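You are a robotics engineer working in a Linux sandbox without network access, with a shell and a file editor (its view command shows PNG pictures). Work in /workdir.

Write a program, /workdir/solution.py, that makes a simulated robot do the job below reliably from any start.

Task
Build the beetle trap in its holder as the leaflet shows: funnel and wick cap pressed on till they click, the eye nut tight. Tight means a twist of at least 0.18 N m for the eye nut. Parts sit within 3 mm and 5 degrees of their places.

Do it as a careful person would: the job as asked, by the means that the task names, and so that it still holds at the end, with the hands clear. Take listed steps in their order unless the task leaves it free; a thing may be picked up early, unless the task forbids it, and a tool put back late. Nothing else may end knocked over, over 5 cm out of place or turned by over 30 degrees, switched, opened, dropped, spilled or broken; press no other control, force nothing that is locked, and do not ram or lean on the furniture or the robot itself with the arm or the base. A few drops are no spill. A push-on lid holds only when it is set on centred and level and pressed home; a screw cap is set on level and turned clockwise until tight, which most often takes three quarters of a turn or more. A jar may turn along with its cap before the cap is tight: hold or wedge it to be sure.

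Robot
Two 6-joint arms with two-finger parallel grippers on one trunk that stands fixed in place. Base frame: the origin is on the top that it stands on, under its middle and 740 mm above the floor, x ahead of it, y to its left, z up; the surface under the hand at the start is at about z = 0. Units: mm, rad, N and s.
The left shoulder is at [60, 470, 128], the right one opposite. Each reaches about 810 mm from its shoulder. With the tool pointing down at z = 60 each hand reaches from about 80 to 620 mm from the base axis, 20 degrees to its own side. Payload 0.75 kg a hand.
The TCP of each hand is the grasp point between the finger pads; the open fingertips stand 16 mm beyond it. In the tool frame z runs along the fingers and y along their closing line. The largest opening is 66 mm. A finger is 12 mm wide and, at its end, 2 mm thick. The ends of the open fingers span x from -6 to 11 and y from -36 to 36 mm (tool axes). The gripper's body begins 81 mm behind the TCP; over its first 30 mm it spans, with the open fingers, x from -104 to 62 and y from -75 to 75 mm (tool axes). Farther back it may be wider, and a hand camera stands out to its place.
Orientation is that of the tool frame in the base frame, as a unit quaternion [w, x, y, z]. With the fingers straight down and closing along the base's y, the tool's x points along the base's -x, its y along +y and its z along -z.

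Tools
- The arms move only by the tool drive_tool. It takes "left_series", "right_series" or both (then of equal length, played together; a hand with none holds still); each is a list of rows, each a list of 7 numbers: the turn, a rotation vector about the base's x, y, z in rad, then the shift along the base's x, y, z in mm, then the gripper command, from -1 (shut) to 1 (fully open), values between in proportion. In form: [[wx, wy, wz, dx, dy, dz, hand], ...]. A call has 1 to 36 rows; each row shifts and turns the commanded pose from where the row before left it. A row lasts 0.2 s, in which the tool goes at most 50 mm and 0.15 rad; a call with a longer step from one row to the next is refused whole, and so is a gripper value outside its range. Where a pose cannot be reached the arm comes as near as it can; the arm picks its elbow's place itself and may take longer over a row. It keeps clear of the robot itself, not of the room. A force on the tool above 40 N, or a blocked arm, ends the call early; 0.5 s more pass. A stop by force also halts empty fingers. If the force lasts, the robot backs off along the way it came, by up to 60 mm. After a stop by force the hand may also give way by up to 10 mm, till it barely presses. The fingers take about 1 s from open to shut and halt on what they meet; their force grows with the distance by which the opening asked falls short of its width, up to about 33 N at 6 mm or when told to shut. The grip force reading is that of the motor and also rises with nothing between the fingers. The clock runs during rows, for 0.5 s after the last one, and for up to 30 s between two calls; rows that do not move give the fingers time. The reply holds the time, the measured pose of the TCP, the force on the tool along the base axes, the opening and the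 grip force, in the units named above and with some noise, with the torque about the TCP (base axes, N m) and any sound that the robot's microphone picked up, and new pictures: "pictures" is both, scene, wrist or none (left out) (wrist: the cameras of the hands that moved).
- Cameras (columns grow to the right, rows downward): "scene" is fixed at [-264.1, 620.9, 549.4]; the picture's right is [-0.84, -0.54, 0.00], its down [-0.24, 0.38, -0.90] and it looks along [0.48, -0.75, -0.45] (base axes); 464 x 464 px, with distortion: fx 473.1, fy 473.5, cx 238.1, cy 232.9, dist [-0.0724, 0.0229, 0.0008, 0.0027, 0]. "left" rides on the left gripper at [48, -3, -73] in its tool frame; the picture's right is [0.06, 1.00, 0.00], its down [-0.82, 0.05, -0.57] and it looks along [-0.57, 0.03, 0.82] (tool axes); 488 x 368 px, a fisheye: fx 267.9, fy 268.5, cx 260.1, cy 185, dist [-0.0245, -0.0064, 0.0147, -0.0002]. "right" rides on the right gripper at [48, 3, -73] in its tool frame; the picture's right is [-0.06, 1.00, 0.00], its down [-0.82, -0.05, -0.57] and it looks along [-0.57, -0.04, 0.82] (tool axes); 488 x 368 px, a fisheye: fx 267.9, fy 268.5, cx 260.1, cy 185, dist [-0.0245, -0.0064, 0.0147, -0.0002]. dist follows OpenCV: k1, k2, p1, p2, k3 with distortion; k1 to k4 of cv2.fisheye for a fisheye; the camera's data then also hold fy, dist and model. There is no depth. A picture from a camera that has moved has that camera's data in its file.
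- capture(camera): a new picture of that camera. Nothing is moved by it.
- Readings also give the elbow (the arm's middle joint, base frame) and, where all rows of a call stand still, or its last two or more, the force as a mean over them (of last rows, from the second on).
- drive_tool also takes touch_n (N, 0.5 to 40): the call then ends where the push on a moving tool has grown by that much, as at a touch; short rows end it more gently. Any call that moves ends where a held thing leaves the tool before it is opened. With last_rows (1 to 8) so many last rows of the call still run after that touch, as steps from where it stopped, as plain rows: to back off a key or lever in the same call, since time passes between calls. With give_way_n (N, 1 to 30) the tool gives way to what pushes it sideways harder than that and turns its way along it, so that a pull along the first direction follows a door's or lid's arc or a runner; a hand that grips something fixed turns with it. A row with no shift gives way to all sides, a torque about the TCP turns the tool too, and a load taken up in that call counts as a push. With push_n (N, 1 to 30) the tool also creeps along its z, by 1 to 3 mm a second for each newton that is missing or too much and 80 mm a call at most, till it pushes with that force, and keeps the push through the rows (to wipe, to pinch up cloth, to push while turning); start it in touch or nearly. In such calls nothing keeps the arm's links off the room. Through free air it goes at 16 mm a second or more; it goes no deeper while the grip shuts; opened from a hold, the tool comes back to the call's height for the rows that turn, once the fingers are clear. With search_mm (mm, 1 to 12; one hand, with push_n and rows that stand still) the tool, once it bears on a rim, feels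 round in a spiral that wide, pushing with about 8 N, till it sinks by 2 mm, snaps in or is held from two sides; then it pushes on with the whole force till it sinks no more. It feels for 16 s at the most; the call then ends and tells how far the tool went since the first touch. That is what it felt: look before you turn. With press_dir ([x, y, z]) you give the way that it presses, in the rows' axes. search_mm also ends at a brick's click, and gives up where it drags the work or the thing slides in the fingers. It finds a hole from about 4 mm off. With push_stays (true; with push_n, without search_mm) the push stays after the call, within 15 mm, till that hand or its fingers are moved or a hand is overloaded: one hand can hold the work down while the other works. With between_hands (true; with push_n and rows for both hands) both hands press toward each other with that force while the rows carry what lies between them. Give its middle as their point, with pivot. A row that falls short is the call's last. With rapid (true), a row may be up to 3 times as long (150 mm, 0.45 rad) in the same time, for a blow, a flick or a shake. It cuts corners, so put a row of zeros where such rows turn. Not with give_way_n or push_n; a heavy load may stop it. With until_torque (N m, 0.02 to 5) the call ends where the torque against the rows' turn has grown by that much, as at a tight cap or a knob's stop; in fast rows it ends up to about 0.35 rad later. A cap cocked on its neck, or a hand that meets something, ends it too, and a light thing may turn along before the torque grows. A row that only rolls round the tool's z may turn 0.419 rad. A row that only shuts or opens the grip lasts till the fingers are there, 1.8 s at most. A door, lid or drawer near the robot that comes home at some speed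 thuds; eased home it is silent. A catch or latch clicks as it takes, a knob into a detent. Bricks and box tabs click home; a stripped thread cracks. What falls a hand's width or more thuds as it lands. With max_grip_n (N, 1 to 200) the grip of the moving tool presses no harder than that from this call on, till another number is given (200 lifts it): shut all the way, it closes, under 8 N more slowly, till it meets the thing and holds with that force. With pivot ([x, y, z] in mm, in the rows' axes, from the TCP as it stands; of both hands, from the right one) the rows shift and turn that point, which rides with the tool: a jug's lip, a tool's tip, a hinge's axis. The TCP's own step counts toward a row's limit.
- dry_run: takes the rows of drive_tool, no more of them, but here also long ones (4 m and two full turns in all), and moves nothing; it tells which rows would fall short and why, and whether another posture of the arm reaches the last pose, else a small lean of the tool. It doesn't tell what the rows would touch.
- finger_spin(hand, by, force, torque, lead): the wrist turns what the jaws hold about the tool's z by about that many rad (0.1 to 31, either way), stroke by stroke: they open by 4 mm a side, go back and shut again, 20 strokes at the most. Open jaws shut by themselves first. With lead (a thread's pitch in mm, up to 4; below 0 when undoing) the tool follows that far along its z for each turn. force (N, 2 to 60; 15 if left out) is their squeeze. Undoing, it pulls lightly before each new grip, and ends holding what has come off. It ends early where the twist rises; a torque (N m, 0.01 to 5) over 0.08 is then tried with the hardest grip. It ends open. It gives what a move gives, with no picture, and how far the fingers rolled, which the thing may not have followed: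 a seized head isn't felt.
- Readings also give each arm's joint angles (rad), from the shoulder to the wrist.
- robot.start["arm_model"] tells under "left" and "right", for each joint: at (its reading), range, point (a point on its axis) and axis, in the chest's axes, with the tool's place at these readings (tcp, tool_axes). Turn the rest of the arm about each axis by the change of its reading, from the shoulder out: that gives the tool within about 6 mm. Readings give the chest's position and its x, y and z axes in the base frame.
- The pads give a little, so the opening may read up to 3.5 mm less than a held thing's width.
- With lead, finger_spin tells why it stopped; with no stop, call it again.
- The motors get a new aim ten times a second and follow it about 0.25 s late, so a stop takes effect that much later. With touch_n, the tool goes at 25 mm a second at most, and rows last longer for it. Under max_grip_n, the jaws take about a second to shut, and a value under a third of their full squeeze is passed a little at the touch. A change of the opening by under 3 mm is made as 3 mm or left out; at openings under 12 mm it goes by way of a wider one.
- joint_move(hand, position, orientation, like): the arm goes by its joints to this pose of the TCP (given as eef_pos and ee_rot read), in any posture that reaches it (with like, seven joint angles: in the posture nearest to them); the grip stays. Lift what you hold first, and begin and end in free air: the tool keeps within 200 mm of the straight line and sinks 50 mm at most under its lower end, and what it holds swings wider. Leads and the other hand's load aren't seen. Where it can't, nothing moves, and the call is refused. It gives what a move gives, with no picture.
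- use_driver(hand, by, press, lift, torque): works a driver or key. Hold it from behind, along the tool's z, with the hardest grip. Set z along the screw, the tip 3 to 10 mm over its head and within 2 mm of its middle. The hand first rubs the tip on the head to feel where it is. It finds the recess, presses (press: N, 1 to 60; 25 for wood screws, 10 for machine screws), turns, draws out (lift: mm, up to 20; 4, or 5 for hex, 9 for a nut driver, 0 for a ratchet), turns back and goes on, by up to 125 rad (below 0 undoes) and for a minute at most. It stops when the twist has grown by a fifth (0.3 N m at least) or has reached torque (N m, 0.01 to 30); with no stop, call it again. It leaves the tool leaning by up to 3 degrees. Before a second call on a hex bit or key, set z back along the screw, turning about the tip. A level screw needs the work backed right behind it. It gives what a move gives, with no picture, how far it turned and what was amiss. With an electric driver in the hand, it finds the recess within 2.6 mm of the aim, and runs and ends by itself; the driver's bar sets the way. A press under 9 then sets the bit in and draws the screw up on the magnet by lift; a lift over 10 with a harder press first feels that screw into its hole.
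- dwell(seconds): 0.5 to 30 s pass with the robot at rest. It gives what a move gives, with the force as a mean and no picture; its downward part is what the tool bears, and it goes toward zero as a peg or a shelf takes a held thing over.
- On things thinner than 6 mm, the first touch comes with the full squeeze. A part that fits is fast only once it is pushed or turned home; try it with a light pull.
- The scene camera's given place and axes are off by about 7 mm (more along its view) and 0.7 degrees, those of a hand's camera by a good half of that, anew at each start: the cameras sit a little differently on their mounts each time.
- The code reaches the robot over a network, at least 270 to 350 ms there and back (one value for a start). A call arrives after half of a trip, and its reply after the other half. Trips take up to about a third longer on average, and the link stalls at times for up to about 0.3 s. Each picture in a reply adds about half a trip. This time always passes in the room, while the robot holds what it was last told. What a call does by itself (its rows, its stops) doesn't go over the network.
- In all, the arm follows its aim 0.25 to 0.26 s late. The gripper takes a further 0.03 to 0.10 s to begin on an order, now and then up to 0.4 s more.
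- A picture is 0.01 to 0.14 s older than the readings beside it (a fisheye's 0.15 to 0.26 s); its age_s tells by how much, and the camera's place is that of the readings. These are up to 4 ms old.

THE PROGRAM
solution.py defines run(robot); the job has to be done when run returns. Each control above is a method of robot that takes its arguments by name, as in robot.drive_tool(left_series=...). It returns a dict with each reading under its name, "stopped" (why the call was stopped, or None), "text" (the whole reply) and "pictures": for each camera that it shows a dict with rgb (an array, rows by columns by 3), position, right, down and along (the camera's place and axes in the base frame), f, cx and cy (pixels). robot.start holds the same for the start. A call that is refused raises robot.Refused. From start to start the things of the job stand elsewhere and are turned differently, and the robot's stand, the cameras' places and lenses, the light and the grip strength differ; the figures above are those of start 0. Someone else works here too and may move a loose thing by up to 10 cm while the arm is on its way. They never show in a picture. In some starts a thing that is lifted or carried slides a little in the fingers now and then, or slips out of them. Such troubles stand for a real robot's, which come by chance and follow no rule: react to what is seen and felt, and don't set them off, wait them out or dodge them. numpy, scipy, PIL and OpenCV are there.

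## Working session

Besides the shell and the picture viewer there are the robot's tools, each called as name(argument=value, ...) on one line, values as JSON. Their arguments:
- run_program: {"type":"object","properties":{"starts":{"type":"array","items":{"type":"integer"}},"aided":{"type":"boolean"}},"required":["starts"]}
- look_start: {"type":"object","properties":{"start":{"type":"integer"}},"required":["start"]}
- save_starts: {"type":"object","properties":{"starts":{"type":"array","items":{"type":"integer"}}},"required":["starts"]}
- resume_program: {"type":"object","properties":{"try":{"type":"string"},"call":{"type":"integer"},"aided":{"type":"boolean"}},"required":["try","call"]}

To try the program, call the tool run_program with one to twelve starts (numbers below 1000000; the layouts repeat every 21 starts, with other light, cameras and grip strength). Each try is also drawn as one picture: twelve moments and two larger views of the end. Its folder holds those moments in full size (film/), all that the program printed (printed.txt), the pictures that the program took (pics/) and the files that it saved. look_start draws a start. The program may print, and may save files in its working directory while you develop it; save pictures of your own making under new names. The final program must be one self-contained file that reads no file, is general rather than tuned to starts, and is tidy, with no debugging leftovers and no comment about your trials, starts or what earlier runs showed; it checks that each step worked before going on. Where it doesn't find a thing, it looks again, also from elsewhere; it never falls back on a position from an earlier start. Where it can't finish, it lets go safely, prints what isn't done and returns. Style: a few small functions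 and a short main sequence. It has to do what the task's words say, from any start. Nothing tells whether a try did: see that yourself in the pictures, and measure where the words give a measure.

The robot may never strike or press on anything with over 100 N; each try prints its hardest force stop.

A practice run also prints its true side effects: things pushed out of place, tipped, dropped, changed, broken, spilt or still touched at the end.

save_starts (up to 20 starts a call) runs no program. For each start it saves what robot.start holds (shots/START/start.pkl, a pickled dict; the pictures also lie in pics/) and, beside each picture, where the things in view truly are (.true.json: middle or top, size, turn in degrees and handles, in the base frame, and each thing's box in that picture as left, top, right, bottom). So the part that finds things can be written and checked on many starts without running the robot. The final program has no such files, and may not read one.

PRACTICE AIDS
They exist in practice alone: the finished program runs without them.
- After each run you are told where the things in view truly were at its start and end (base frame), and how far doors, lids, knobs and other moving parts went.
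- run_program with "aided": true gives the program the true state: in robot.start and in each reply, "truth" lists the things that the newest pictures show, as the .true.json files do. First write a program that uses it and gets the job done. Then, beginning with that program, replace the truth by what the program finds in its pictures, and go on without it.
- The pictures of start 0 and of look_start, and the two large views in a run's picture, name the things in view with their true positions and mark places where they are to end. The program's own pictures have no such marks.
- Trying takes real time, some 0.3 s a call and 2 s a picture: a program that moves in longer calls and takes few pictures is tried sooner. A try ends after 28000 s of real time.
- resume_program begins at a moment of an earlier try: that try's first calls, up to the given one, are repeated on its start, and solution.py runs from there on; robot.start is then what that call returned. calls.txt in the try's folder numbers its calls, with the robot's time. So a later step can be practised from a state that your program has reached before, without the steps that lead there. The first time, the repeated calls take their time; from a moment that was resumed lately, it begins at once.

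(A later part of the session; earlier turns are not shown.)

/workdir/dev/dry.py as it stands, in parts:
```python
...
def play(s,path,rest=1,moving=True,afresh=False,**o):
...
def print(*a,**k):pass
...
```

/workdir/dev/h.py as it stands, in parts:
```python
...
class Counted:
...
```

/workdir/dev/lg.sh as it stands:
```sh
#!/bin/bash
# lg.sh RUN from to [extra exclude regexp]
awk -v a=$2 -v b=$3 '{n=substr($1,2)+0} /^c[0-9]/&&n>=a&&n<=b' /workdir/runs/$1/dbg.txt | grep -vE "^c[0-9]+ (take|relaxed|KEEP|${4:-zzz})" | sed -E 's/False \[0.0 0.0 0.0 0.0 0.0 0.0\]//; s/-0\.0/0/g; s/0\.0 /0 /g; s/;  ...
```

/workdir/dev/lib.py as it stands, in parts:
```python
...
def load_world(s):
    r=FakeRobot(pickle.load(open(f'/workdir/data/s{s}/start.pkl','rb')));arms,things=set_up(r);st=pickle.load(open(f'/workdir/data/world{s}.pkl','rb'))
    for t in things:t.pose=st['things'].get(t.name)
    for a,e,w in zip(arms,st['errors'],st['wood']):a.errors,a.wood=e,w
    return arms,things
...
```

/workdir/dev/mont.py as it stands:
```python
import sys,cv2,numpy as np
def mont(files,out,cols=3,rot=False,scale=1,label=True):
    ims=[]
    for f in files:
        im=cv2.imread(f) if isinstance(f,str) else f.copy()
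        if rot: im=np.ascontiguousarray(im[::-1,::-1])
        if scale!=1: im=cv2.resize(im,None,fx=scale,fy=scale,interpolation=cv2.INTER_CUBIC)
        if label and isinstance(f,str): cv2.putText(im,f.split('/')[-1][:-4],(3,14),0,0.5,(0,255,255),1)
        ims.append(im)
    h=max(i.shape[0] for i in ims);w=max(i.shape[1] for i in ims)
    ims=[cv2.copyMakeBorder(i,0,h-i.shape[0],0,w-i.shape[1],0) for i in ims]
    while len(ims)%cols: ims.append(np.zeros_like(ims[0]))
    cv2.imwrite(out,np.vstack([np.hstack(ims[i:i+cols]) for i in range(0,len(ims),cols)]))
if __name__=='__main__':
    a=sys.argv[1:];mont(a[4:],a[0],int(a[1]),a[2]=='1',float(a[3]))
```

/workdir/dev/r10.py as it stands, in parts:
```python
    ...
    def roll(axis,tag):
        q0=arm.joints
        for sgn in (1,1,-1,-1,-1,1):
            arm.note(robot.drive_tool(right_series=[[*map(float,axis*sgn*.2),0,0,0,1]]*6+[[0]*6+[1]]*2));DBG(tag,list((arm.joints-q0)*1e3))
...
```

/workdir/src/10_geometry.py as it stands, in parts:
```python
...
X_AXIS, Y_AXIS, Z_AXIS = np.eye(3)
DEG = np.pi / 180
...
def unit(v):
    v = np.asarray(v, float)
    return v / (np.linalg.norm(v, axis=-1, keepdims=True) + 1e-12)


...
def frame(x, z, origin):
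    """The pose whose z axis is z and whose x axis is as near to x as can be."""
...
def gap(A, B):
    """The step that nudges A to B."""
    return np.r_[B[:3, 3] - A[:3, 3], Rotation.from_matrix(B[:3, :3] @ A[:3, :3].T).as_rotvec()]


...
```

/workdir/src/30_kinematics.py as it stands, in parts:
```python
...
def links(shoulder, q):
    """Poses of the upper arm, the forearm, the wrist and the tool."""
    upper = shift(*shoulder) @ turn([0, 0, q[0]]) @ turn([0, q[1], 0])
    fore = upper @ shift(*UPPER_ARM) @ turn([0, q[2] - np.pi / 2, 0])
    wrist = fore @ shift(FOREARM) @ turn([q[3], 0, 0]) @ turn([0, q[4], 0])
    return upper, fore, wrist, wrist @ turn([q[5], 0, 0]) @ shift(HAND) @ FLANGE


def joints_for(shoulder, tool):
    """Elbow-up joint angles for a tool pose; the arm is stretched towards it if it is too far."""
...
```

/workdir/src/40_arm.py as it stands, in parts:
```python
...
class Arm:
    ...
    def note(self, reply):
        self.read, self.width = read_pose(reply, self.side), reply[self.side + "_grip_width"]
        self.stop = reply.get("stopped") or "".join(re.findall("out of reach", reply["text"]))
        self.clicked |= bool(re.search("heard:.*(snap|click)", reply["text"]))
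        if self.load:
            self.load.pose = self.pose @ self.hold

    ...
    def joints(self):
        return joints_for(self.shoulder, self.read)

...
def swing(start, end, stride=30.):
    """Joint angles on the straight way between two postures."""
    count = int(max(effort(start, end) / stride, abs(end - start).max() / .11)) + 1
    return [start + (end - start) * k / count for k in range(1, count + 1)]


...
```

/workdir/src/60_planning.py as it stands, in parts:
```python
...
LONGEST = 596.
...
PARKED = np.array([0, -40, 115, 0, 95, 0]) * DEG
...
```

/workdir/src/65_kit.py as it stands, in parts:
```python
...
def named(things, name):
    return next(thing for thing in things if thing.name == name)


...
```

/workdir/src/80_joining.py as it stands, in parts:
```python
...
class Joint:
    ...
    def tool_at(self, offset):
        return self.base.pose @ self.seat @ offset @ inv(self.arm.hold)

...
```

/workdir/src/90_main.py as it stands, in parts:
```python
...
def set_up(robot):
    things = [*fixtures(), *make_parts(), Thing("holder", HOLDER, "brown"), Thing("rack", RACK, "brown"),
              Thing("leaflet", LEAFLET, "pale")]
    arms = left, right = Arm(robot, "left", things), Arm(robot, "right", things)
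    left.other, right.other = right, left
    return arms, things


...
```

```bash
cd /workdir && s=31; a=$(grep "CHECKPOINT roof" runs/037_start$s/dbg.txt | cut -d' ' -f1 | tr -d c); b=$(grep "CHECKPOINT nut" runs/037_start$s/dbg.txt | cut -d' ' -f1 | tr -d c); dev/lg.sh 037_start$s $a $b "follow|measured|moves|#[0-9]+ (recheck|sight|watch)" | grep -E "twist|grip |STOP|TROU" | cut -c1-110; for s in 21 23 24; do a=$(grep "CHECKPOINT roof" runs/037_start$s/dbg.txt | cut -d' ' -f1 | tr -d c); echo == $s; dev/lg.sh 037_start$s $((a+1)) $((a+75)) "twist|eye |grip [0-9]|#[0-9]+ find_eye" | cut -c1-130 | head -32; done
```

```text
c397 grip nut 18.60 20.00 33.40
c428 grip 17.90 [-0.8 -0.7 -4.8 -0.8 0.4 0.0] 02 [-4.4 -6.6 0.3]
c429 twist 177.56 [1.1 -0.9 -5.8] 0.02 [-6.2 -12.5 -1.4] 17.50
c435 grip 17.90 [1.8 0.7 0.4 0.2 -0.1 0.1] 01 [1.6 2.8 -1.2]
c436 twist 177.44 [1.2 -0.4 -0.3] 0.07 [3.3 2.6 0.3] 17.90
c442 grip 23.90 [0.7 1.2 -8.7 -1.5 0.7 0.2] 0.06 [0.7 -0.1 4.7]
c442 TROUBLE the hand missed the nut
c451 grip 17.90 [1.3 -0.2 -1.5 -0.4 0.2 0.1] 04 [7.8 13.5 19.2]
c452 twist 177.53 [1.0 -1.3 -2.3] 0.06 [-4.3 -6.8 -2.8] 17.90
c457 grip 17.90 [1.1 0.2 -2.0 -0.8 0.3 0.2] 03 [2.4 4.5 5.5]
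c458 twist 178.02 [1.0 -0.4 -3.3] 0.10 [-2.8 -6.0 -0.5] 17.90
c464 grip 17.90 [-0.6 -2.6 -0.5 -0.7 0.2 0.2] 0.06 [-4.6 -8.0 -7.6]
c465 twist 177.55 [1.2 -2.0 -1.6] 0.05 [11.5 18.6 11.7] 17.90
c471 grip 23.90 [0.1 3.0 -9.5 -0.7 0.5 0.7] 06 [0.2 1.0 7.1]
c471 TROUBLE the hand missed the nut
c480 grip 17.90 [-0.2 0 -3.9 -0.7 0.4 0.0] 0.04 [-3.0 -7.9 0.2]
c481 twist 177.47 [1.2 -1.5 -4.7] 0.03 [-9.3 -17.5 -12.8] 17.90
c487 grip 18.60 [-0.1 0.8 -0.6 0 -0.1 0.3] 02 [-2.2 -3.9 -3.6]
c488 twist 177.10 [1.2 -1.6 0.7] 0.12 [5.1 8.0 0.3] 18.60
c494 grip 30.80 [0.5 2.3 -14.3 -1.7 1.0 0.8] 06 [-10.2 -17.1 -5.5]
c494 TROUBLE the hand missed the nut
c503 grip 18.60 [-0.5 0.7 0.9 0.3 -0.2 0] 05 [-8.9 -16.2 -5.2]
c504 twist 177.41 [2.1 0.3 -0.4] 0.03 [-7.4 -14.9 -4.4] 18.60
c510 grip 18.60 [0.1 0.6 0.3 0 -0.2 0.1] 04 [7.5 14.0 6.1]
c511 STOPPED stopped in row 16 (right hand): the torque grew by the amount asked
c511 twist 70.92 [-3.6 0.1 0.8] 0.17 [3.8 5.9 4.2] 17.50
c512 STOPPED stopped in row 20 (right hand): the held thing left the tool
c512 twist 31.01 [-2.7 -1.0 3.2] 06 [5.2 7.8 8.5] 0.00
c518 grip 22.00 [1.5 3.0 -7.8 -0.5 0 0.2] 0.04 [-3.6 -5.1 -0.9]
c519 STOPPED stopped in row 10 (right hand): the torque grew by the amount asked
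c519 twist 41.28 [4.3 1.2 -8.4] 08 [-4.1 -7.5 -6.8] 21.70
c520 STOPPED stopped in row 5 (right hand): the torque grew by the amount asked
c520 twist 2.61 [4.6 0.7 -8.3] 0.00 [-3.1 -6.1 -7.9] 21.70
== 21
c407 #33 recheck nut 80 [0.6 -0.3 -0.6 0 -0.4 0.2] E<-4 1 -0 t-0 y0> 0s
c412 grip nut 18.20 20.00 33.10
c421 #34 sight nut 59 71 [0.4 0.1 0.4 -0.8 0.3 0.0] E<-6 2 -1 t0 y0> E<-5 1 -1 t0 y0> 2s
c421 measured nut [-2.2 -1.1 24.6 0.9 0.9 0.5]
c422 follow [0 0 19.0] [0.1 -0.5 -0.6 -0.1 -0.1 0.1]
c423 follow [0 0 16.0] [-0.6 -0.2 0.4 -0.2 0.1 -0.4]
c424 follow [0 0 13.0] [0.7 0.6 -0.9 0.1 0.1 0.0]
c425 follow [0 0 3.0] [1.1 0.4 8.1 -0.8 0 0.5]
c429 #35 sight nut 64 79 [-0.3 -0.6 0 0 0 0.5] E<-6 -0 -1 t-0 y-0> E<-5 0 -1 t0 y0> 0s
c429 measured nut [1.4 0.9 11.2 -0.8 0.1 1.7]
c436 #36 sight nut 66 74 [0 -0.1 -0.1 0.3 -0.4 -0.2] E<-6 0 -1 t-0 y0> E<-5 1 -1 t0 y0> 0s
c436 measured nut [-0.3 -0.3 23.4 -0.4 -0.2 0.0]
c437 follow [0 0 19.0] [-0.2 -0.2 2.5 -0.2 0 -0.1]
c438 follow [0 0 16.0] [-0.2 0.3 -0.1 0.4 0 -0.1]
c439 follow [0 0 13.0] [-0.2 0 0.7 -0.3 0.1 -0.1]
c440 follow [0 0 3.0] [0.2 0.8 0.7 0 -0.1 0.2]
c441 press 4 [0.4 0.8 0.7 0 0.2 0.3] [2.2 1.3 9.6]
c448 #37 check nut 66 80 [0.3 -0.1 0 0.2 0.5 -0.8] E<-5 0 -1 t0 y-1> E<-6 0 -1 t0 y0> 0s
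c448 measured nut [0.2 0 1.0 0.1 0 -0.6]
== 23
c364 #31 recheck nut 71 [-3.1 2.7 -0.6 0.9 -0.9 -1.7] E<5 3 -0 t0 y0> 0s
c369 grip nut 17.70 20.00 33.20
c378 #32 sight nut 58 80 [-0.1 -0.9 4.3 0.8 -0.3 -2.2] E<9 -0 -2 t1 y-1> E<8 -0 -0 t0 y-0> 2s
c378 measured nut [-0.7 1.8 27.0 -0.5 0.3 -1.9]
c379 follow [0 0 19.0] [2.3 -1.4 0.5 -0.3 -0.1 0.3]
c380 follow [0 0 16.0] [1.4 -0.7 1.2 -0.1 -0.2 0.2]
c381 follow [0 0 13.0] [-0.6 0.5 0.1 0 0.1 -0.1]
c382 follow [0 0 3.0] [-1.6 -1.8 7.9 -1.3 0.3 -0.7]
c386 #33 sight nut 64 83 [0.6 -0.6 -0.1 0.1 -0.4 0.9] E<9 -1 -2 t1 y-0> E<8 -1 -1 t0 y0> 0s
c386 measured nut [-1.8 0.6 11.2 -1.9 1.0 0]
c393 #34 sight nut 63 82 [0.3 0.4 0.3 -0.3 -0.3 -0.6] E<9 -0 -0 t-0 y-1> E<9 -0 -0 t0 y-0> 0s
c393 measured nut [-0.7 -0.6 24.1 0.5 0.6 -0.9]
c394 follow [0 0 19.0] [1.1 0 -0.3 0.3 -0.2 0.0]
c395 follow [0 0 16.0] [0.8 -0.5 -0.7 0.1 -0.4 0.4]
c396 follow [0 0 13.0] [-0.8 -0.3 -3.0 0 0 -0.2]
c397 follow [0 0 3.0] [-0.5 0 0.1 0.1 -0.1 -0.2]
c398 press 4 [-1.0 0.8 1.1 0.1 0.3 0.1] [0 0.6 8.0]
c405 #35 check nut 57 83 [-1.6 0.7 -0.3 0.8 0 -0.2] E<9 -0 -1 t1 y-0> E<8 0 -1 t0 y0> 1s
c405 measured nut [-0.4 0.2 1.1 -0.6 0 -0.3]
== 24
c370 #30 recheck nut 79 [-0.6 0.2 -0.2 -0.4 -0.3 0.3] E<-1 -3 0 t1 y0> 0s
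c375 grip nut 17.60 20.00 32.90
c379 #31 watch_hold nut 65 [-1.4 0.1 -0.8 0.2 2.7 -0.1] E<-1 -1 -1 t-1 y0> 0s
c382 set down [0.1 0.4 -1.1 -0.1 -0.2 0.1]
c384 moves nut ('right', 50)
c387 #32 recheck nut 64 [6.6 -3.6 -1.7 16.6 -2.2 0.9] E<5 -3 -2 t4 y0> 0s
c392 grip nut 18.80 20.00 32.50
c401 #33 sight nut 62 75 [1.5 -1.9 5.6 3.1 1.3 -0.5] E<2 -2 -1 t-0 y0> E<1 -2 -1 t0 y-1> 0s
c401 measured nut [-0.1 -0.1 23.1 -2.8 0 -0.4]
c402 follow [0 0 19.0] [0.8 0 1.6 -0.2 -0.2 0.1]
c403 follow [0 0 16.0] [0.1 -0.7 -0.2 -0.1 -0.4 0.1]
c404 follow [0 0 13.0] [-0.7 -0.3 -1.8 0.1 0.2 -0.1]
c405 follow [0 0 3.0] [2.0 0.1 6.3 -0.3 1.0 -0.1]
c409 #34 sight nut 65 75 [-0.2 0.3 -0.3 1.1 0.2 -1.5] E<1 -2 -2 t-0 y-2> E<2 -2 -1 t0 y-1> 0s
c409 measured nut [1.4 -0.7 7.7 -1.0 1.5 -1.6]
c417 #35 sight nut 63 77 [0 -0.4 0.4 -0.4 -0.7 0.2] E<1 -2 -1 t-0 y-1> E<2 -2 -1 t0 y-1> 0s
c417 measured nut [-0.3 0.3 23.9 0.4 0.8 0.4]
c418 follow [0 0 19.0] [0.1 -0.3 -2.1 0.4 -0.4 0.1]
c419 follow [0 0 16.0] [0 -1.6 -1.6 -0.1 -0.5 0.0]
c420 follow [0 0 13.0] [0.2 -0.9 0.2 -0.4 0.2 -0.3]
c421 follow [0 0 3.0] [0.4 0 2.7 -0.1 0 0]
c422 press 4 [-0.2 -0.1 2.0 -0.4 0.6 0.3] [2.9 3.4 11.7]
c429 #36 check nut 59 76 [0.4 1.1 -1.6 -0.2 -0.1 -0.8] E<2 -2 -1 t0 y-1> E<1 -2 -1 t0 y-1> 1s
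c429 measured nut [0.4 0 0.9 -0.2 0.4 0.6]
```

```bash
cd /workdir && cat dev/jt.py; python dev/jt.py 037_start31 420 472 1 | cut -c1-200
```

```text
import sys,numpy as np
np.set_printoptions(precision=1,suppress=True,linewidth=200)
J=np.loadtxt(f'runs/{sys.argv[1]}/joints.txt')
for r in J:
    if int(sys.argv[2])<=r[0]<=int(sys.argv[3]) and (len(sys.argv)<5 or r[1]==int(sys.argv[4])):print(r[:5].astype(int),'goal',np.degrees(r[23:29]),'got',np.degrees(r[35:41]))
[421   1   1  33   0] goal [ 60.2  23.2  35.2   4.2 106.2 -88.4] got [ 60.3  23.4  34.7   4.5 107.  -88.3]
[422   1   1   2   0] goal [ 60.2  24.9  35.1   4.2 107.9 -88.4] got [ 60.2  24.7  35.7   4.3 107.9 -88.6]
[423   1   1   3   0] goal [ 60.2  26.6  35.9   4.2 109.2 -88.4] got [ 60.   26.3  36.2   4.1 108.7 -88.6]
[424   1   1   3   0] goal [ 60.2  28.9  35.    4.2 111.3 -88.4] got [ 60.1  28.7  35.3   4.2 111.1 -88.5]
[426   1   1   2   0] goal [ 60.2  29.4  36.    4.2 111.5 -87.9] got [ 60.2  29.1  37.2   4.1 111.2 -87.8]
[427   1   1   1   0] goal [ 60.2  29.4  36.    4.2 111.5 -87.9] got [ 60.2  29.1  37.2   4.1 111.2 -87.8]
[429   1   1  35   0] goal [ 60.2  29.4  36.    4.2 111.5  90. ] got [ 60.3  29.7  36.7   3.4 111.5  89.7]
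[431   1   1  29   0] goal [ 60.2  29.4  36.    4.2 111.5 -90.3] got [ 60.3  30.1  35.9   4.1 112.3 -90.1]
[433   1   1   1   0] goal [ 60.2  29.5  35.9   4.2 111.5 -89.6] got [ 60.1  30.2  35.3   4.2 112.  -90.2]
[434   1   1   1   0] goal [ 60.2  29.5  35.9   4.2 111.5 -89.6] got [ 60.   29.9  35.6   4.2 111.7 -90. ]
[436   1   1  35   0] goal [ 60.2  29.5  35.9   4.2 111.5  88.3] got [ 60.2  28.9  37.    3.7 110.6  87.5]
[438   1   1  29   0] goal [ 60.2  29.5  35.9   4.2 111.5 -92.2] got [ 60.2  28.4  35.8   4.2 110.9 -92.1]
[440   1   1   2   0] goal [ 60.1  29.5  35.8   4.2 111.6 -89.9] got [ 60.2  30.8  35.4   4.2 112.3 -90.5]
[441   1   1   1   0] goal [ 60.1  29.5  35.8   4.2 111.6 -89.9] got [ 60.2  30.8  35.4   4.2 112.3 -90.5]
[444   1   1   4   0] goal [ 60.1  23.2  35.2   4.2 106.3 -89.9] got [ 60.2  23.3  35.4   4.2 106.4 -90. ]
[445   1   1   2   0] goal [ 60.1  24.9  35.    4.2 108.  -89.9] got [ 60.2  24.8  34.4   4.3 108.2 -90.1]
[446   1   1   3   0] goal [ 60.1  26.6  35.9   4.2 109.3 -89.9] got [ 60.2  26.8  36.4   4.2 109.3 -89.8]
[447   1   1   2   0] goal [ 60.1  28.8  35.    4.2 111.4 -89.9] got [ 60.1  27.9  35.5   4.2 110.5 -89.7]
[449   1   1   3   0] goal [ 60.1  29.7  35.5   4.2 111.7 -87.3] got [ 60.   29.9  34.9   4.2 112.1 -87.7]
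[450   1   1   1   0] goal [ 60.1  29.7  35.5   4.2 111.7 -87.3] got [ 60.   29.9  34.9   4.2 112.1 -87.7]
[452   1   1  35   0] goal [ 60.1  29.7  35.5   4.2 111.7  90.6] got [ 60.1  29.6  36.1   3.6 111.6  90. ]
[454   1   1  29   0] goal [ 60.1  29.7  35.5   4.2 111.7 -89.7] got [ 60.   30.9  33.4   4.1 113.2 -89.7]
[456   1   1   1   0] goal [ 60.1  29.7  35.5   4.2 111.7 -89.3] got [ 60.   30.9  34.1   4.  112.8 -89.6]
[458   1   1  35   0] goal [ 60.1  29.7  35.5   4.2 111.7  88.6] got [ 60.2  30.1  35.4   3.7 112.   88.4]
[460   1   1  29   0] goal [ 60.1  29.7  35.5   4.2 111.7 -91.3] got [ 60.   30.7  34.7   4.4 112.6 -90.8]
[462   1   1   1   0] goal [ 60.1  29.9  35.2   4.2 111.8 -91. ] got [ 60.1  29.9  35.2   4.  111.9 -91.1]
[463   1   1   1   0] goal [ 60.1  29.9  35.2   4.2 111.8 -91. ] got [ 60.1  29.9  35.2   4.  111.9 -91.1]
[465   1   1  35   0] goal [ 60.1  29.9  35.2   4.2 111.8  86.9] got [ 60.2  28.9  37.3   3.4 110.6  86.2]
[467   1   1  29   0] goal [ 60.1  29.9  35.2   4.2 111.8 -93.5] got [ 60.2  28.5  35.1   3.9 112.  -93.2]
[469   1   1   2   0] goal [ 60.1  29.7  35.5   4.2 111.7 -91.4] got [ 60.3  30.5  35.9   4.1 111.4 -92.1]
[470   1   1   1   0] goal [ 60.1  29.7  35.5   4.2 111.7 -91.4] got [ 60.3  30.5  35.9   4.1 111.3 -92.1]
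```

```bash
cd /workdir && export OMP_NUM_THREADS=1 OPENBLAS_NUM_THREADS=1; cat > /tmp/l1.py <<'E'
exec(open('/workdir/dev/lib.py').read())
for s in range(21):
    arms,things=load_world(s);h=named(things,'holder').pose;out=[]
    for arm in arms[::-1]:
      for dz in (21,39):
        p=h[:3,3]+[0,0,262.5+dz];o=unit((p-arm.shoulder)*[1,1,0]);r=None
        for lean in np.arange(0,.9,.01):
            q=joints_for(arm.shoulder,frame(o,lean*o-Z_AXIS,p))
            if LONGEST-np.linalg.norm(links(np.zeros(3),q)[2][:3,3])>3 and q[4]<2.11:r=np.arctan(lean)/DEG;break
        out+=[f'{r:.0f}({q[4]/DEG:.0f},{np.linalg.norm(links(np.zeros(3),q)[2][:3,3]):.0f})' if r is not None else '-']
    print(s,h[:2,3].round(),round(np.linalg.norm(h[:2,3]-arms[1].shoulder[:2])),*out)
E
python /tmp/l1.py
```

```text
0 [284. -39.] 486 3(111,592) 7(110,593) 21(91,591) 24(90,592)
1 [241. -93.] 419 0(105,549) 0(109,560) 29(83,593) 32(81,593)
2 [ 298. -140.] 407 0(104,540) 0(108,552) - -
3 [291. -42.] 486 3(111,592) 7(109,591) 23(90,591) 26(89,592)
4 [ 292. -138.] 405 0(104,539) 0(108,551) - -
5 [ 290. -143.] 400 0(103,535) 0(107,547) - -
6 [ 292. -140.] 403 0(103,537) 0(107,549) - -
7 [286. -39.] 487 3(111,593) 7(109,592) 21(91,592) 24(90,593)
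8 [ 288. -144.] 397 0(103,532) 0(107,545) - -
9 [ 289. -139.] 402 0(103,536) 0(107,548) - -
10 [293. -42.] 488 4(110,592) 7(109,593) 23(90,592) 26(89,592)
11 [ 189. -139.] 355 0(101,502) 0(104,515) 37(73,593) 40(72,593)
12 [ 190. -138.] 356 0(101,503) 0(104,516) 37(73,592) 40(72,592)
13 [ 284. -139.] 400 0(103,535) 0(107,547) - -
14 [ 281. -143.] 394 0(103,530) 0(107,543) - -
15 [ 293. -140.] 404 0(103,537) 0(107,549) - -
16 [ 288. -137.] 403 0(103,537) 0(107,549) - -
17 [ 287. -136.] 404 0(104,537) 0(108,550) - -
18 [ 237. -141.] 373 0(101,515) 0(105,527) 40(69,593) -
19 [ 285. -140.] 399 0(103,534) 0(107,546) - -
20 [ 291. -141.] 401 0(103,536) 0(107,548) - -
```

```bash
cd /workdir && cat dev/build.sh; cat > dev/t_sync.py <<'E'
def run(robot):
    robot=Counted(robot);arms,things=set_up(robot);a=arms[1]
    def show(tag):print(tag,np.round((a.joints-a.aim)/DEG,2),np.round((a.joints-a.goal)/DEG,2),np.round(gap(a.tool_at(a.goal),a.pose)[:3],1))
    np.set_printoptions(precision=2)
    def rolls(n):
        for k in range(n):
            for r in (90,-90):
                a.play(swing(a.goal,np.r_[a.goal[:5],r*DEG]));show('roll')
    def sync():
        q=a.aim;T=links(a.shoulder,q)[3];t=a.reply['t']
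        a.note(robot.joint_move(hand=a.side,position=T[:3,3].tolist(),orientation=np.roll(Rotation.from_matrix(T[:3,:3]).as_quat(),1).tolist(),like=[q[0],q[1],0,q[2],q[3],q[4],q[5]]))
        show('sync %.1f'%(a.reply['t']-t))
    show('start');a.play([],rest=8);show('rest')
    q=np.array([60.2,29.4,36,4.2,111.5,-90])*DEG
    arms[0].play(swing(arms[0].goal,PARKED))
    a.play(swing(a.goal,q));show('there');rolls(2)
    sync();print(a.reply['text'][:600]);a.play([],rest=4);show('rest');rolls(2)
    sync();a.play([],rest=4);show('rest');rolls(1)
    for k in range(2):
        a.play(swing(a.goal,PARKED));show('parked');a.play(swing(a.goal,q));show('there')
    rolls(2)
E
dev/build.sh dev/t_sync.py
```

```text
#!/bin/bash
cd /workdir; cat src/*.py dev/h.py "$1" > solution.py; python -m py_compile solution.py
```

run_program(starts=[0])

```text
start 0: the program ran to its end; ended at 148 s after 25 calls; force stops 0; side effects: none; picture: runs/038_start0/film.png
truly, at the start (base frame, mm): catch jar middle [63.0, 135.0, 38.0], turned 152.0 degrees; drain strainer middle [400.0, 70.0, 29.0], turned 140.0 degrees; trap fin middle [269.0, 228.0, 70.0], turned -9.0 degrees; trap fin middle [261.0, 183.0, 70.0], turned -9.0 degrees; trap fin middle [254.0, 139.0, 70.0], turned -9.0 degrees; trap fin middle [247.0, 94.0, 70.0], turned -9.0 degrees; trap roof middle [361.0, -419.0, 12.0], turned 63.0 degrees; lure vial middle [365.0, 201.0, 30.0], turned -74.0 degrees; trap funnel middle [372.0, -161.0, 77.0], turned 162.0 degrees; eye nut middle [265.0, -270.0, 8.0], turned -174.0 degrees; wick cap middle [201.0, -330.0, 10.0], turned -147.0 degrees; fin rack middle [234.0, 165.0, 22.0], turned -99.0 degrees; trap leaflet middle [624.0, -81.0, 133.0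], turned -90.0 degrees
truly, at the end (base frame, mm): catch jar middle [63.0, 135.0, 38.0], turned 152.0 degrees; drain strainer middle [400.0, 70.0, 29.0], turned 140.0 degrees; trap fin middle [269.0, 228.0, 70.0], turned -9.0 degrees; trap fin middle [261.0, 183.0, 70.0], turned -9.0 degrees; trap fin middle [254.0, 139.0, 70.0], turned -9.0 degrees; trap fin middle [247.0, 94.0, 70.0], turned -9.0 degrees; trap roof middle [361.0, -419.0, 12.0], turned 63.0 degrees; lure vial middle [365.0, 201.0, 30.0], turned -74.0 degrees; trap funnel middle [372.0, -161.0, 77.0], turned 162.0 degrees; eye nut middle [265.0, -270.0, 8.0], turned -174.0 degrees; wick cap middle [201.0, -330.0, 10.0], turned -147.0 degrees; fin rack middle [234.0, 165.0, 22.0], turned -99.0 degrees; trap leaflet middle [624.0, -81.0, 133.0], turned -90.0 degrees
oll [-0.07  1.41 -0.46  0.    0.52  0.28] [-0.07  1.21 -0.86  0.    0.69  0.28] [ 1.5  1.4 -6.1]
sync 1.0 [-0.06  1.38 -0.43  0.    0.5   0.29] [-0.06  1.19 -0.83  0.    0.67  0.29] [ 1.4  1.4 -6.1]
t: 43.9
left_eef_pos: [236.8, 469.3, 276.2]
left_ee_rot: [0.085, 0.001, 0.996, -0.003]
left_wrist_force: [5.7, 0.8, 6.6]
left_torque: [-0.03, 0.23, -0.05]
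left_grip_width: 66.0
left_gripper_force: 0.1
left_joint angles: [-0.003, -0.698, 0.0, 2.011, 0.005, 1.658, -0.005]
left_elbow: [-87.2, 469.0, 396.0]
right_eef_pos: [289.4, -43.1, 279.7]
right_ee_rot: [-0.026, 0.969, -0.246, -0.028]
right_wrist_force: [-7.6, -13.1, -10.8]
right_torque: [0.27, -0.17, -0.03]
right_grip_width: 66.0
right_gripper_force: 0.0
right_joint angles: [1.049, 0.534, 0.0, 0.616, 0.072, 1.957, -1.567]
right_elbow: [161.1,
rest [-0.06  1.35 -0.36  0.    0.47  0.28] [-0.06  1.15 -0.76  0.    0.65  0.28] [ 1.4  1.3 -6.1]
roll [-0.09  1.52  0.76  0.06 -0.2  -0.01] [-0.09  1.33  0.36  0.06 -0.03 -0.01] [  2.    2.4 -13. ]
roll [-0.1   1.3   0.81 -0.03 -0.18  0.31] [-0.1   1.11  0.41 -0.03 -0.01  0.31] [  2.    1.6 -11.4]
roll [-0.04  1.26  1.06 -0.   -0.48 -0.25] [-0.04  1.06  0.66 -0.   -0.31 -0.25] [  1.7   2.4 -12.2]
roll [-0.    1.41  0.63 -0.12 -0.24  0.23] [-0.    1.21  0.23 -0.12 -0.07  0.23] [  1.9   2.5 -11.4]
sync 1.0 [-0.    1.41  0.63 -0.12 -0.24  0.23] [-0.    1.21  0.23 -0.12 -0.07  0.23] [  1.9   2.5 -11.4]
rest [-0.    1.41  0.63 -0.12 -0.24  0.23] [-0.    1.21  0.23 -0.12 -0.07  0.23] [  1.9   2.5 -11.4]
roll [-0.06  1.41  0.84 -0.03 -0.29 -0.27] [-0.06  1.21  0.44 -0.03 -0.12 -0.27] [  2.    2.3 -12.4]
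roll [-0.05  1.27  0.95  0.06 -0.15  0.39] [-0.05  1.08  0.55  0.06  0.02  0.39] [  1.2   1.6 -11.8]
parked [ 0.06  1.13 -0.43 -0.09  0.23 -0.41] [ 0.06  0.22 -0.03 -0.09  0.05 -0.41] [ 0.4 -0.1 -0.5]
there [-0.01  0.33  0.51 -0.12  0.11  0.42] [-0.01  0.14  0.11 -0.12  0.28  0.42] [ 0.  -0.9 -1.8]
parked [ 0.52  0.98 -0.12 -0.17  0.07  0.14] [ 0.52  0.07  0.28 -0.17 -0.11  0.14] [-0.1  1.  -1.7]
there [-0.18  0.01  1.22 -0.   -0.71  0.25] [-0.18 -0.19  0.82 -0.   -0.54  0.25] [ 1.4 -0.5 -2.4]
roll [-0.04  0.41  0.62 -0.05 -0.27 -0.32] [-0.04  0.22  0.22 -0.05 -0.1  -0.32] [ 0.7  0.3 -2.9]
roll [-0.02  0.81  0.45 -0.07 -0.05  0.16] [-0.02  0.62  0.04 -0.07  0.12  0.16] [ 0.9  0.8 -5.5]
roll [-0.02  1.03 -0.05  0.04  0.39 -0.14] [-0.02  0.83 -0.45  0.04  0.56 -0.14] [ 0.5  0.7 -4.9]
roll [-0.06  1.01  0.17 -0.07  0.03  0.38] [-0.06  0.82 -0.23 -0.07  0.2   0.38] [ 1.5  1.2 -5.8]
```

```bash
cd /workdir && grep -vE "^(left|right|chest|t:)" runs/038_start0/printed.txt | cut -c1-140 | head -14
```

```text
start [0.   0.86 0.   0.   0.   0.  ] [0. 0. 0. 0. 0. 0.] [0. 0. 0.]
rest [-0.02  0.82  0.05 -0.   -0.01 -0.02] [-0.02 -0.04  0.05 -0.   -0.01 -0.02] [-0.1 -0.2  0. ]
there [-0.28  0.31  0.81  0.01 -0.12  0.18] [-0.28  0.11  0.41  0.01  0.05  0.18] [ 1.8 -1.5 -3. ]
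roll [-0.07  1.04 -0.37 -0.07  0.2  -0.22] [-0.07  0.84 -0.77 -0.07  0.37 -0.22] [ 1.7  1.3 -3.4]
roll [-0.05  1.29 -0.66  0.11  0.51  0.12] [-0.05  1.09 -1.06  0.11  0.68  0.12] [ 1.1  1.6 -4.1]
roll [-0.07  1.48 -0.9  -0.12  0.51 -0.21] [-0.07  1.29 -1.3  -0.12  0.68 -0.21] [ 2.3  1.9 -4.6]
roll [-0.07  1.41 -0.46  0.    0.52  0.28] [-0.07  1.21 -0.86  0.    0.69  0.28] [ 1.5  1.4 -6.1]
sync 1.0 [-0.06  1.38 -0.43  0.    0.5   0.29] [-0.06  1.19 -0.83  0.    0.67  0.29] [ 1.4  1.4 -6.1]
rest [-0.06  1.35 -0.36  0.    0.47  0.28] [-0.06  1.15 -0.76  0.    0.65  0.28] [ 1.4  1.3 -6.1]
roll [-0.09  1.52  0.76  0.06 -0.2  -0.01] [-0.09  1.33  0.36  0.06 -0.03 -0.01] [  2.    2.4 -13. ]
roll [-0.1   1.3   0.81 -0.03 -0.18  0.31] [-0.1   1.11  0.41 -0.03 -0.01  0.31] [  2.    1.6 -11.4]
roll [-0.04  1.26  1.06 -0.   -0.48 -0.25] [-0.04  1.06  0.66 -0.   -0.31 -0.25] [  1.7   2.4 -12.2]
roll [-0.    1.41  0.63 -0.12 -0.24  0.23] [-0.    1.21  0.23 -0.12 -0.07  0.23] [  1.9   2.5 -11.4]
sync 1.0 [-0.    1.41  0.63 -0.12 -0.24  0.23] [-0.    1.21  0.23 -0.12 -0.07  0.23] [  1.9   2.5 -11.4]
```

```bash
cd /workdir && cat > /tmp/c1.py <<'E'
import numpy as np,glob
np.set_printoptions(precision=2,suppress=True,linewidth=200)
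R=[]
for d in glob.glob('runs/037_start*'):
    J=np.loadtxt(d+'/joints.txt');T={int(l.split()[0]):float(l.split()[1]) for l in open(d+'/calls.txt') if l[0].isdigit()}
    for side in (0,1):
        A=J[J[:,1]==side]
        for a,b in zip(A,A[1:]):
            if a[2] and int(b[0])-1 in T:R.append(np.r_[T[int(b[0])-1]-T[int(a[0])],np.degrees(b[5:11]-a[35:41]),a[29:35]])
R=np.array(R)
for lo,hi in((0,.1),(.1,3),(3,8),(8,20),(20,60),(60,1e4)):
    m=(R[:,0]>=lo)&(R[:,0]<hi);X=R[m]
    print(lo,hi,m.sum(),'along heading',(X[:,1:7]*X[:,7:]).mean(0),'rms',np.sqrt((X[:,1:7]**2).mean(0)))
E
python /tmp/c1.py
```

```text
0 0.1 1621 along heading [0. 0. 0. 0. 0. 0.] rms [0. 0. 0. 0. 0. 0.]
0.1 3 831 along heading [ 0.01  0.01  0.02 -0.    0.01  0.02] rms [0.04 0.06 0.1  0.08 0.11 0.13]
3 8 354 along heading [0.03 0.05 0.05 0.03 0.04 0.06] rms [0.07 0.13 0.18 0.14 0.17 0.17]
8 20 436 along heading [-0.    0.    0.01 -0.    0.02 -0.  ] rms [0.14 0.03 0.05 0.19 0.2  0.25]
20 60 385 along heading [0.   0.   0.05 0.04 0.06 0.07] rms [0.11 0.18 0.36 0.48 0.44 0.55]
60 10000.0 39 along heading [0. 0. 0. 0. 0. 0.] rms [0. 0. 0. 0. 0. 0.]
```

```bash
cd /workdir && cat > dev/t_sync.py <<'E'
def run(robot):
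    robot=Counted(robot);arms,things=set_up(robot);a=arms[1];F=open('o.txt','w')
    def show(tag):print(tag,np.round((a.joints-a.aim)/DEG,2),np.round(gap(a.tool_at(a.goal),a.pose)[:3],1),file=F,flush=True)
    np.set_printoptions(precision=2)
    def rolls(n):
        for k in range(n):
            for r in (90,-90):
                a.play(swing(a.goal,np.r_[a.goal[:5],r*DEG]));show('roll')
    def dwell(n):
        for k in range(n):a.note(robot.dwell(seconds=10));show('dwell')
    def rest(n):
        for k in range(n):a.play([],rest=36);show('rest36')
    def sync(q=None):
        q=a.aim if q is None else q;T=links(a.shoulder,q)[3];t=a.reply['t']
        a.note(robot.joint_move(hand=a.side,position=T[:3,3].tolist(),orientation=np.roll(Rotation.from_matrix(T[:3,:3]).as_quat(),1).tolist(),like=[q[0],q[1],0,q[2],q[3],q[4],q[5]]))
        show('sync %.1f'%(a.reply['t']-t))
    show('start');rolls(2)
    print(list(robot.capture(camera='right').keys()),file=F)
    sync();rolls(2)
    q=np.array([60.2,29.4,36,4.2,111.5,-90])*DEG
    arms[0].play(swing(arms[0].goal,PARKED))
    a.play(swing(a.goal,q));show('there');dwell(2);rest(2);rolls(2)
    a.play(swing(a.goal,PARKED));show('parked');dwell(1);rolls(2)
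    q=np.array([50,10,60,0,108,-90])*DEG
    a.play(swing(a.goal,q));show('there');dwell(2);rest(1);rolls(2)
E
dev/build.sh dev/t_sync.py
```

```text
(no output)
```

run_program(starts=[0])

```text
start 0: the program ran to its end; ended at 236 s after 34 calls; force stops 0; side effects: none; picture: runs/039_start0/film.png
truly, at the start (base frame, mm): catch jar middle [63.0, 135.0, 38.0], turned 152.0 degrees; drain strainer middle [400.0, 70.0, 29.0], turned 140.0 degrees; trap fin middle [269.0, 228.0, 70.0], turned -9.0 degrees; trap fin middle [261.0, 183.0, 70.0], turned -9.0 degrees; trap fin middle [254.0, 139.0, 70.0], turned -9.0 degrees; trap fin middle [247.0, 94.0, 70.0], turned -9.0 degrees; trap roof middle [361.0, -419.0, 12.0], turned 63.0 degrees; lure vial middle [365.0, 201.0, 30.0], turned -74.0 degrees; trap funnel middle [372.0, -161.0, 77.0], turned 162.0 degrees; eye nut middle [265.0, -270.0, 8.0], turned -174.0 degrees; wick cap middle [201.0, -330.0, 10.0], turned -147.0 degrees; fin rack middle [234.0, 165.0, 22.0], turned -99.0 degrees; trap leaflet middle [624.0, -81.0, 133.0], turned -90.0 degrees
truly, at the end (base frame, mm): catch jar middle [63.0, 135.0, 38.0], turned 152.0 degrees; drain strainer middle [400.0, 70.0, 29.0], turned 140.0 degrees; trap fin middle [269.0, 228.0, 70.0], turned -9.0 degrees; trap fin middle [261.0, 183.0, 70.0], turned -9.0 degrees; trap fin middle [254.0, 139.0, 70.0], turned -9.0 degrees; trap fin middle [247.0, 94.0, 70.0], turned -9.0 degrees; trap roof middle [361.0, -419.0, 12.0], turned 63.0 degrees; lure vial middle [365.0, 201.0, 30.0], turned -74.0 degrees; trap funnel middle [372.0, -161.0, 77.0], turned 162.0 degrees; eye nut middle [265.0, -270.0, 8.0], turned -174.0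 degrees; wick cap middle [201.0, -330.0, 10.0], turned -147.0 degrees; trap leaflet middle [624.0, -81.0, 133.0], turned -90.0 degrees; fin rack middle [234.0, 165.0, 22.0], turned -99.0 degrees
```

```bash
cd /workdir && cat runs/039_start0/o.txt
```

```text
start [0.   0.86 0.   0.   0.   0.  ] [0. 0. 0.]
roll [-0.01  0.95 -0.11 -0.01  0.21 -0.06] [-0.1 -0.2 -0. ]
roll [ 0.03  0.87 -0.02  0.05  0.09  0.44] [-0.4  0.1 -0. ]
roll [-0.02  0.88 -0.02  0.04  0.1  -0.06] [-0.2 -0.1 -0. ]
roll [-0.05  0.91 -0.06  0.15  0.15  0.01] [-0.3 -0.  -0. ]
['stopped', 'text', 'taken', 'pictures']
sync 1.5 [-0.05  0.91 -0.06  0.15  0.15  0.01] [-0.3 -0.  -0. ]
roll [-0.02  0.94  0.05  0.05  0.21 -0.06] [-0.6 -0.4 -0.8]
roll [-0.03  0.96  0.04  0.05  0.21  0.13] [-0.5 -0.4 -0.8]
roll [-0.04  0.95  0.05  0.05  0.21 -0.14] [-0.5 -0.5 -0.8]
roll [-0.01  0.91  0.09 -0.05  0.15  0.4 ] [-0.4 -0.6 -0.8]
there [-0.28 -0.43  2.27  0.05 -1.07  0.14] [ 1.3 -2.  -3.9]
dwell [-0.28 -0.41  2.22  0.05 -1.04  0.14] [ 1.3 -2.  -3.8]
dwell [-0.28 -0.41  2.22  0.05 -1.04  0.14] [ 1.3 -2.  -3.8]
rest36 [-0.28 -0.41  2.22  0.05 -1.04  0.14] [ 1.3 -2.  -3.8]
rest36 [-0.28 -0.41  2.22  0.05 -1.04  0.14] [ 1.3 -2.  -3.8]
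roll [-0.08  0.78  0.01 -0.07  0.07 -0.24] [ 1.4  0.6 -3.1]
roll [-0.11  0.71  0.8  -0.1  -0.17  0.04] [ 1.5  0.1 -6.3]
roll [ 0.02  0.99  0.78 -0.05 -0.18 -0.18] [ 0.8  1.4 -8.6]
roll [-0.09  0.94  0.34  0.02  0.07  0.38] [ 1.2  0.7 -6. ]
parked [ 0.55  0.76 -0.1   0.06  0.15  0.1 ] [-1.   1.9 -1.2]
dwell [ 0.48  0.74 -0.11  0.06  0.17  0.15] [-1.1  1.7 -1.1]
roll [ 0.12  0.63 -0.02 -0.08  0.09 -0.13] [-1.3  0.1 -1.2]
roll [-0.09  0.7   0.07 -0.01  0.01  0.15] [-1.  -0.3 -1.9]
roll [ 0.07  0.68  0.09 -0.21  0.09 -0.53] [-1.4 -0.5 -2. ]
roll [ 0.05  0.64  0.06 -0.02  0.08  0.13] [-1.4  0.1 -1.7]
there [-0.36 -0.25  1.42  0.09 -0.41 -0.09] [ 0.4 -3.  -2.7]
dwell [-0.38 -0.34  1.55  0.13 -0.55 -0.1 ] [ 0.4 -3.  -2.7]
dwell [-0.38 -0.34  1.55  0.13 -0.55 -0.1 ] [ 0.4 -3.  -2.7]
rest36 [-0.38 -0.34  1.55  0.13 -0.55 -0.1 ] [ 0.4 -3.  -2.7]
roll [ 0.05  0.28  0.74  0.   -0.04 -0.18] [-0.5 -0.1 -3. ]
roll [ 0.04  0.29  0.64  0.04 -0.05  0.29] [-0.4  0.1 -2.5]
roll [ 0.04  0.61  0.25 -0.07 -0.02  0.  ] [ 0.9  1.1 -2.8]
roll [ 0.01  0.54  0.34  0.04 -0.01  0.16] [ 0.5  0.9 -2.8]
```

```bash
cd /workdir && ls -t dev | head -30 | tr '\n' ' '; grep -l "begin(robot" dev/*.py; cat dev/sub.py; cat $(ls -t $(grep -l "begin(robot" dev/*.py | grep -v h.py) | head -1); grep -n "firm\|seek" dev/dry.py
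```

```text
t_sync.py k2.py st.py jt.py g10.py y4.py g9.py g8.py g7.py g6.py dry.py h.py sub.py k1.py lib.py g5.py g4.py g3.py y3.py y2.py lg.sh y1.py g2.py g1.py full.py d2.py f4.py f3.py f2.py f1.py dev/h.py
dev/r1.py
dev/r11.py
dev/r12.py
dev/r13.py
dev/r2.py
dev/r3.py
dev/r4.py
dev/r5.py
dev/r6.py
dev/r7.py
dev/r8.py
dev/r9.py
dev/y1.py
def sub(f,a,b,n=1):
    f='/workdir/src/'+f+'.py'*(not f.endswith('.py')) if '/' not in f else f
    s=open(f).read();assert s.count(a)>=1,(f,a);open(f,'w').write(s.replace(a,b) if n==0 else s.replace(a,b,n))
def spiral_feel(j,miss):
    arm=j.arm
    for k in range(14):
        if j.offset[2,3]<j.entry-2:return k
        r=.9*np.sqrt(k+1);a=2.4*k
        arm.glide(j.tool_at(shift(miss[0]+r*np.cos(a),miss[1]+r*np.sin(a),j.entry-4)),3.)
        DBG('feel',k,gap(shift(),j.offset),arm.reply[arm.side+'_wrist_force'])
    return -1
def run(robot):
    try:
        arms,things=begin(robot,'031_start21/ck_found.pkl');j=leaflet_steps(things)[0]
        j.bring(arms);arm=j.arm
        for method,miss in [(m,x) for x in ((2,0),(-2,-2),(0,3)) for m in ('search','feel')]:
            arm.move(j.tool_at(j.way[0]),6.);j.sight(2);DBG('TRY',method,miss)
            j.follow([shift(*miss,j.entry+h) for h in (9,6,3)])
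            arm.move(j.tool_at(shift(*miss,j.entry-(1 if method=='search' else 4))),3.);DBG('touch',gap(shift(),j.offset),arm.reply[arm.side+'_wrist_force'])
            if method=='search':
                t=arm.reply['t'];arm.play([],rest=4,push_n=5,search_mm=5,press_dir=[0,0,-1]);DBG(arm.reply['t']-t,arm.reply['text'][:700].replace('\n',' | '))
            else:DBG('felt',spiral_feel(j,miss))
            DBG('after',gap(shift(),j.offset),arm.reply[arm.side+'_wrist_force']);j.sight(1)
            o=j.offset
            for h in (10,20,35):
                if h>o[2,3]:arm.move(j.tool_at(shift(z=h-o[2,3])@o),8.)
    except Exception:DBG(traceback.format_exc())
```

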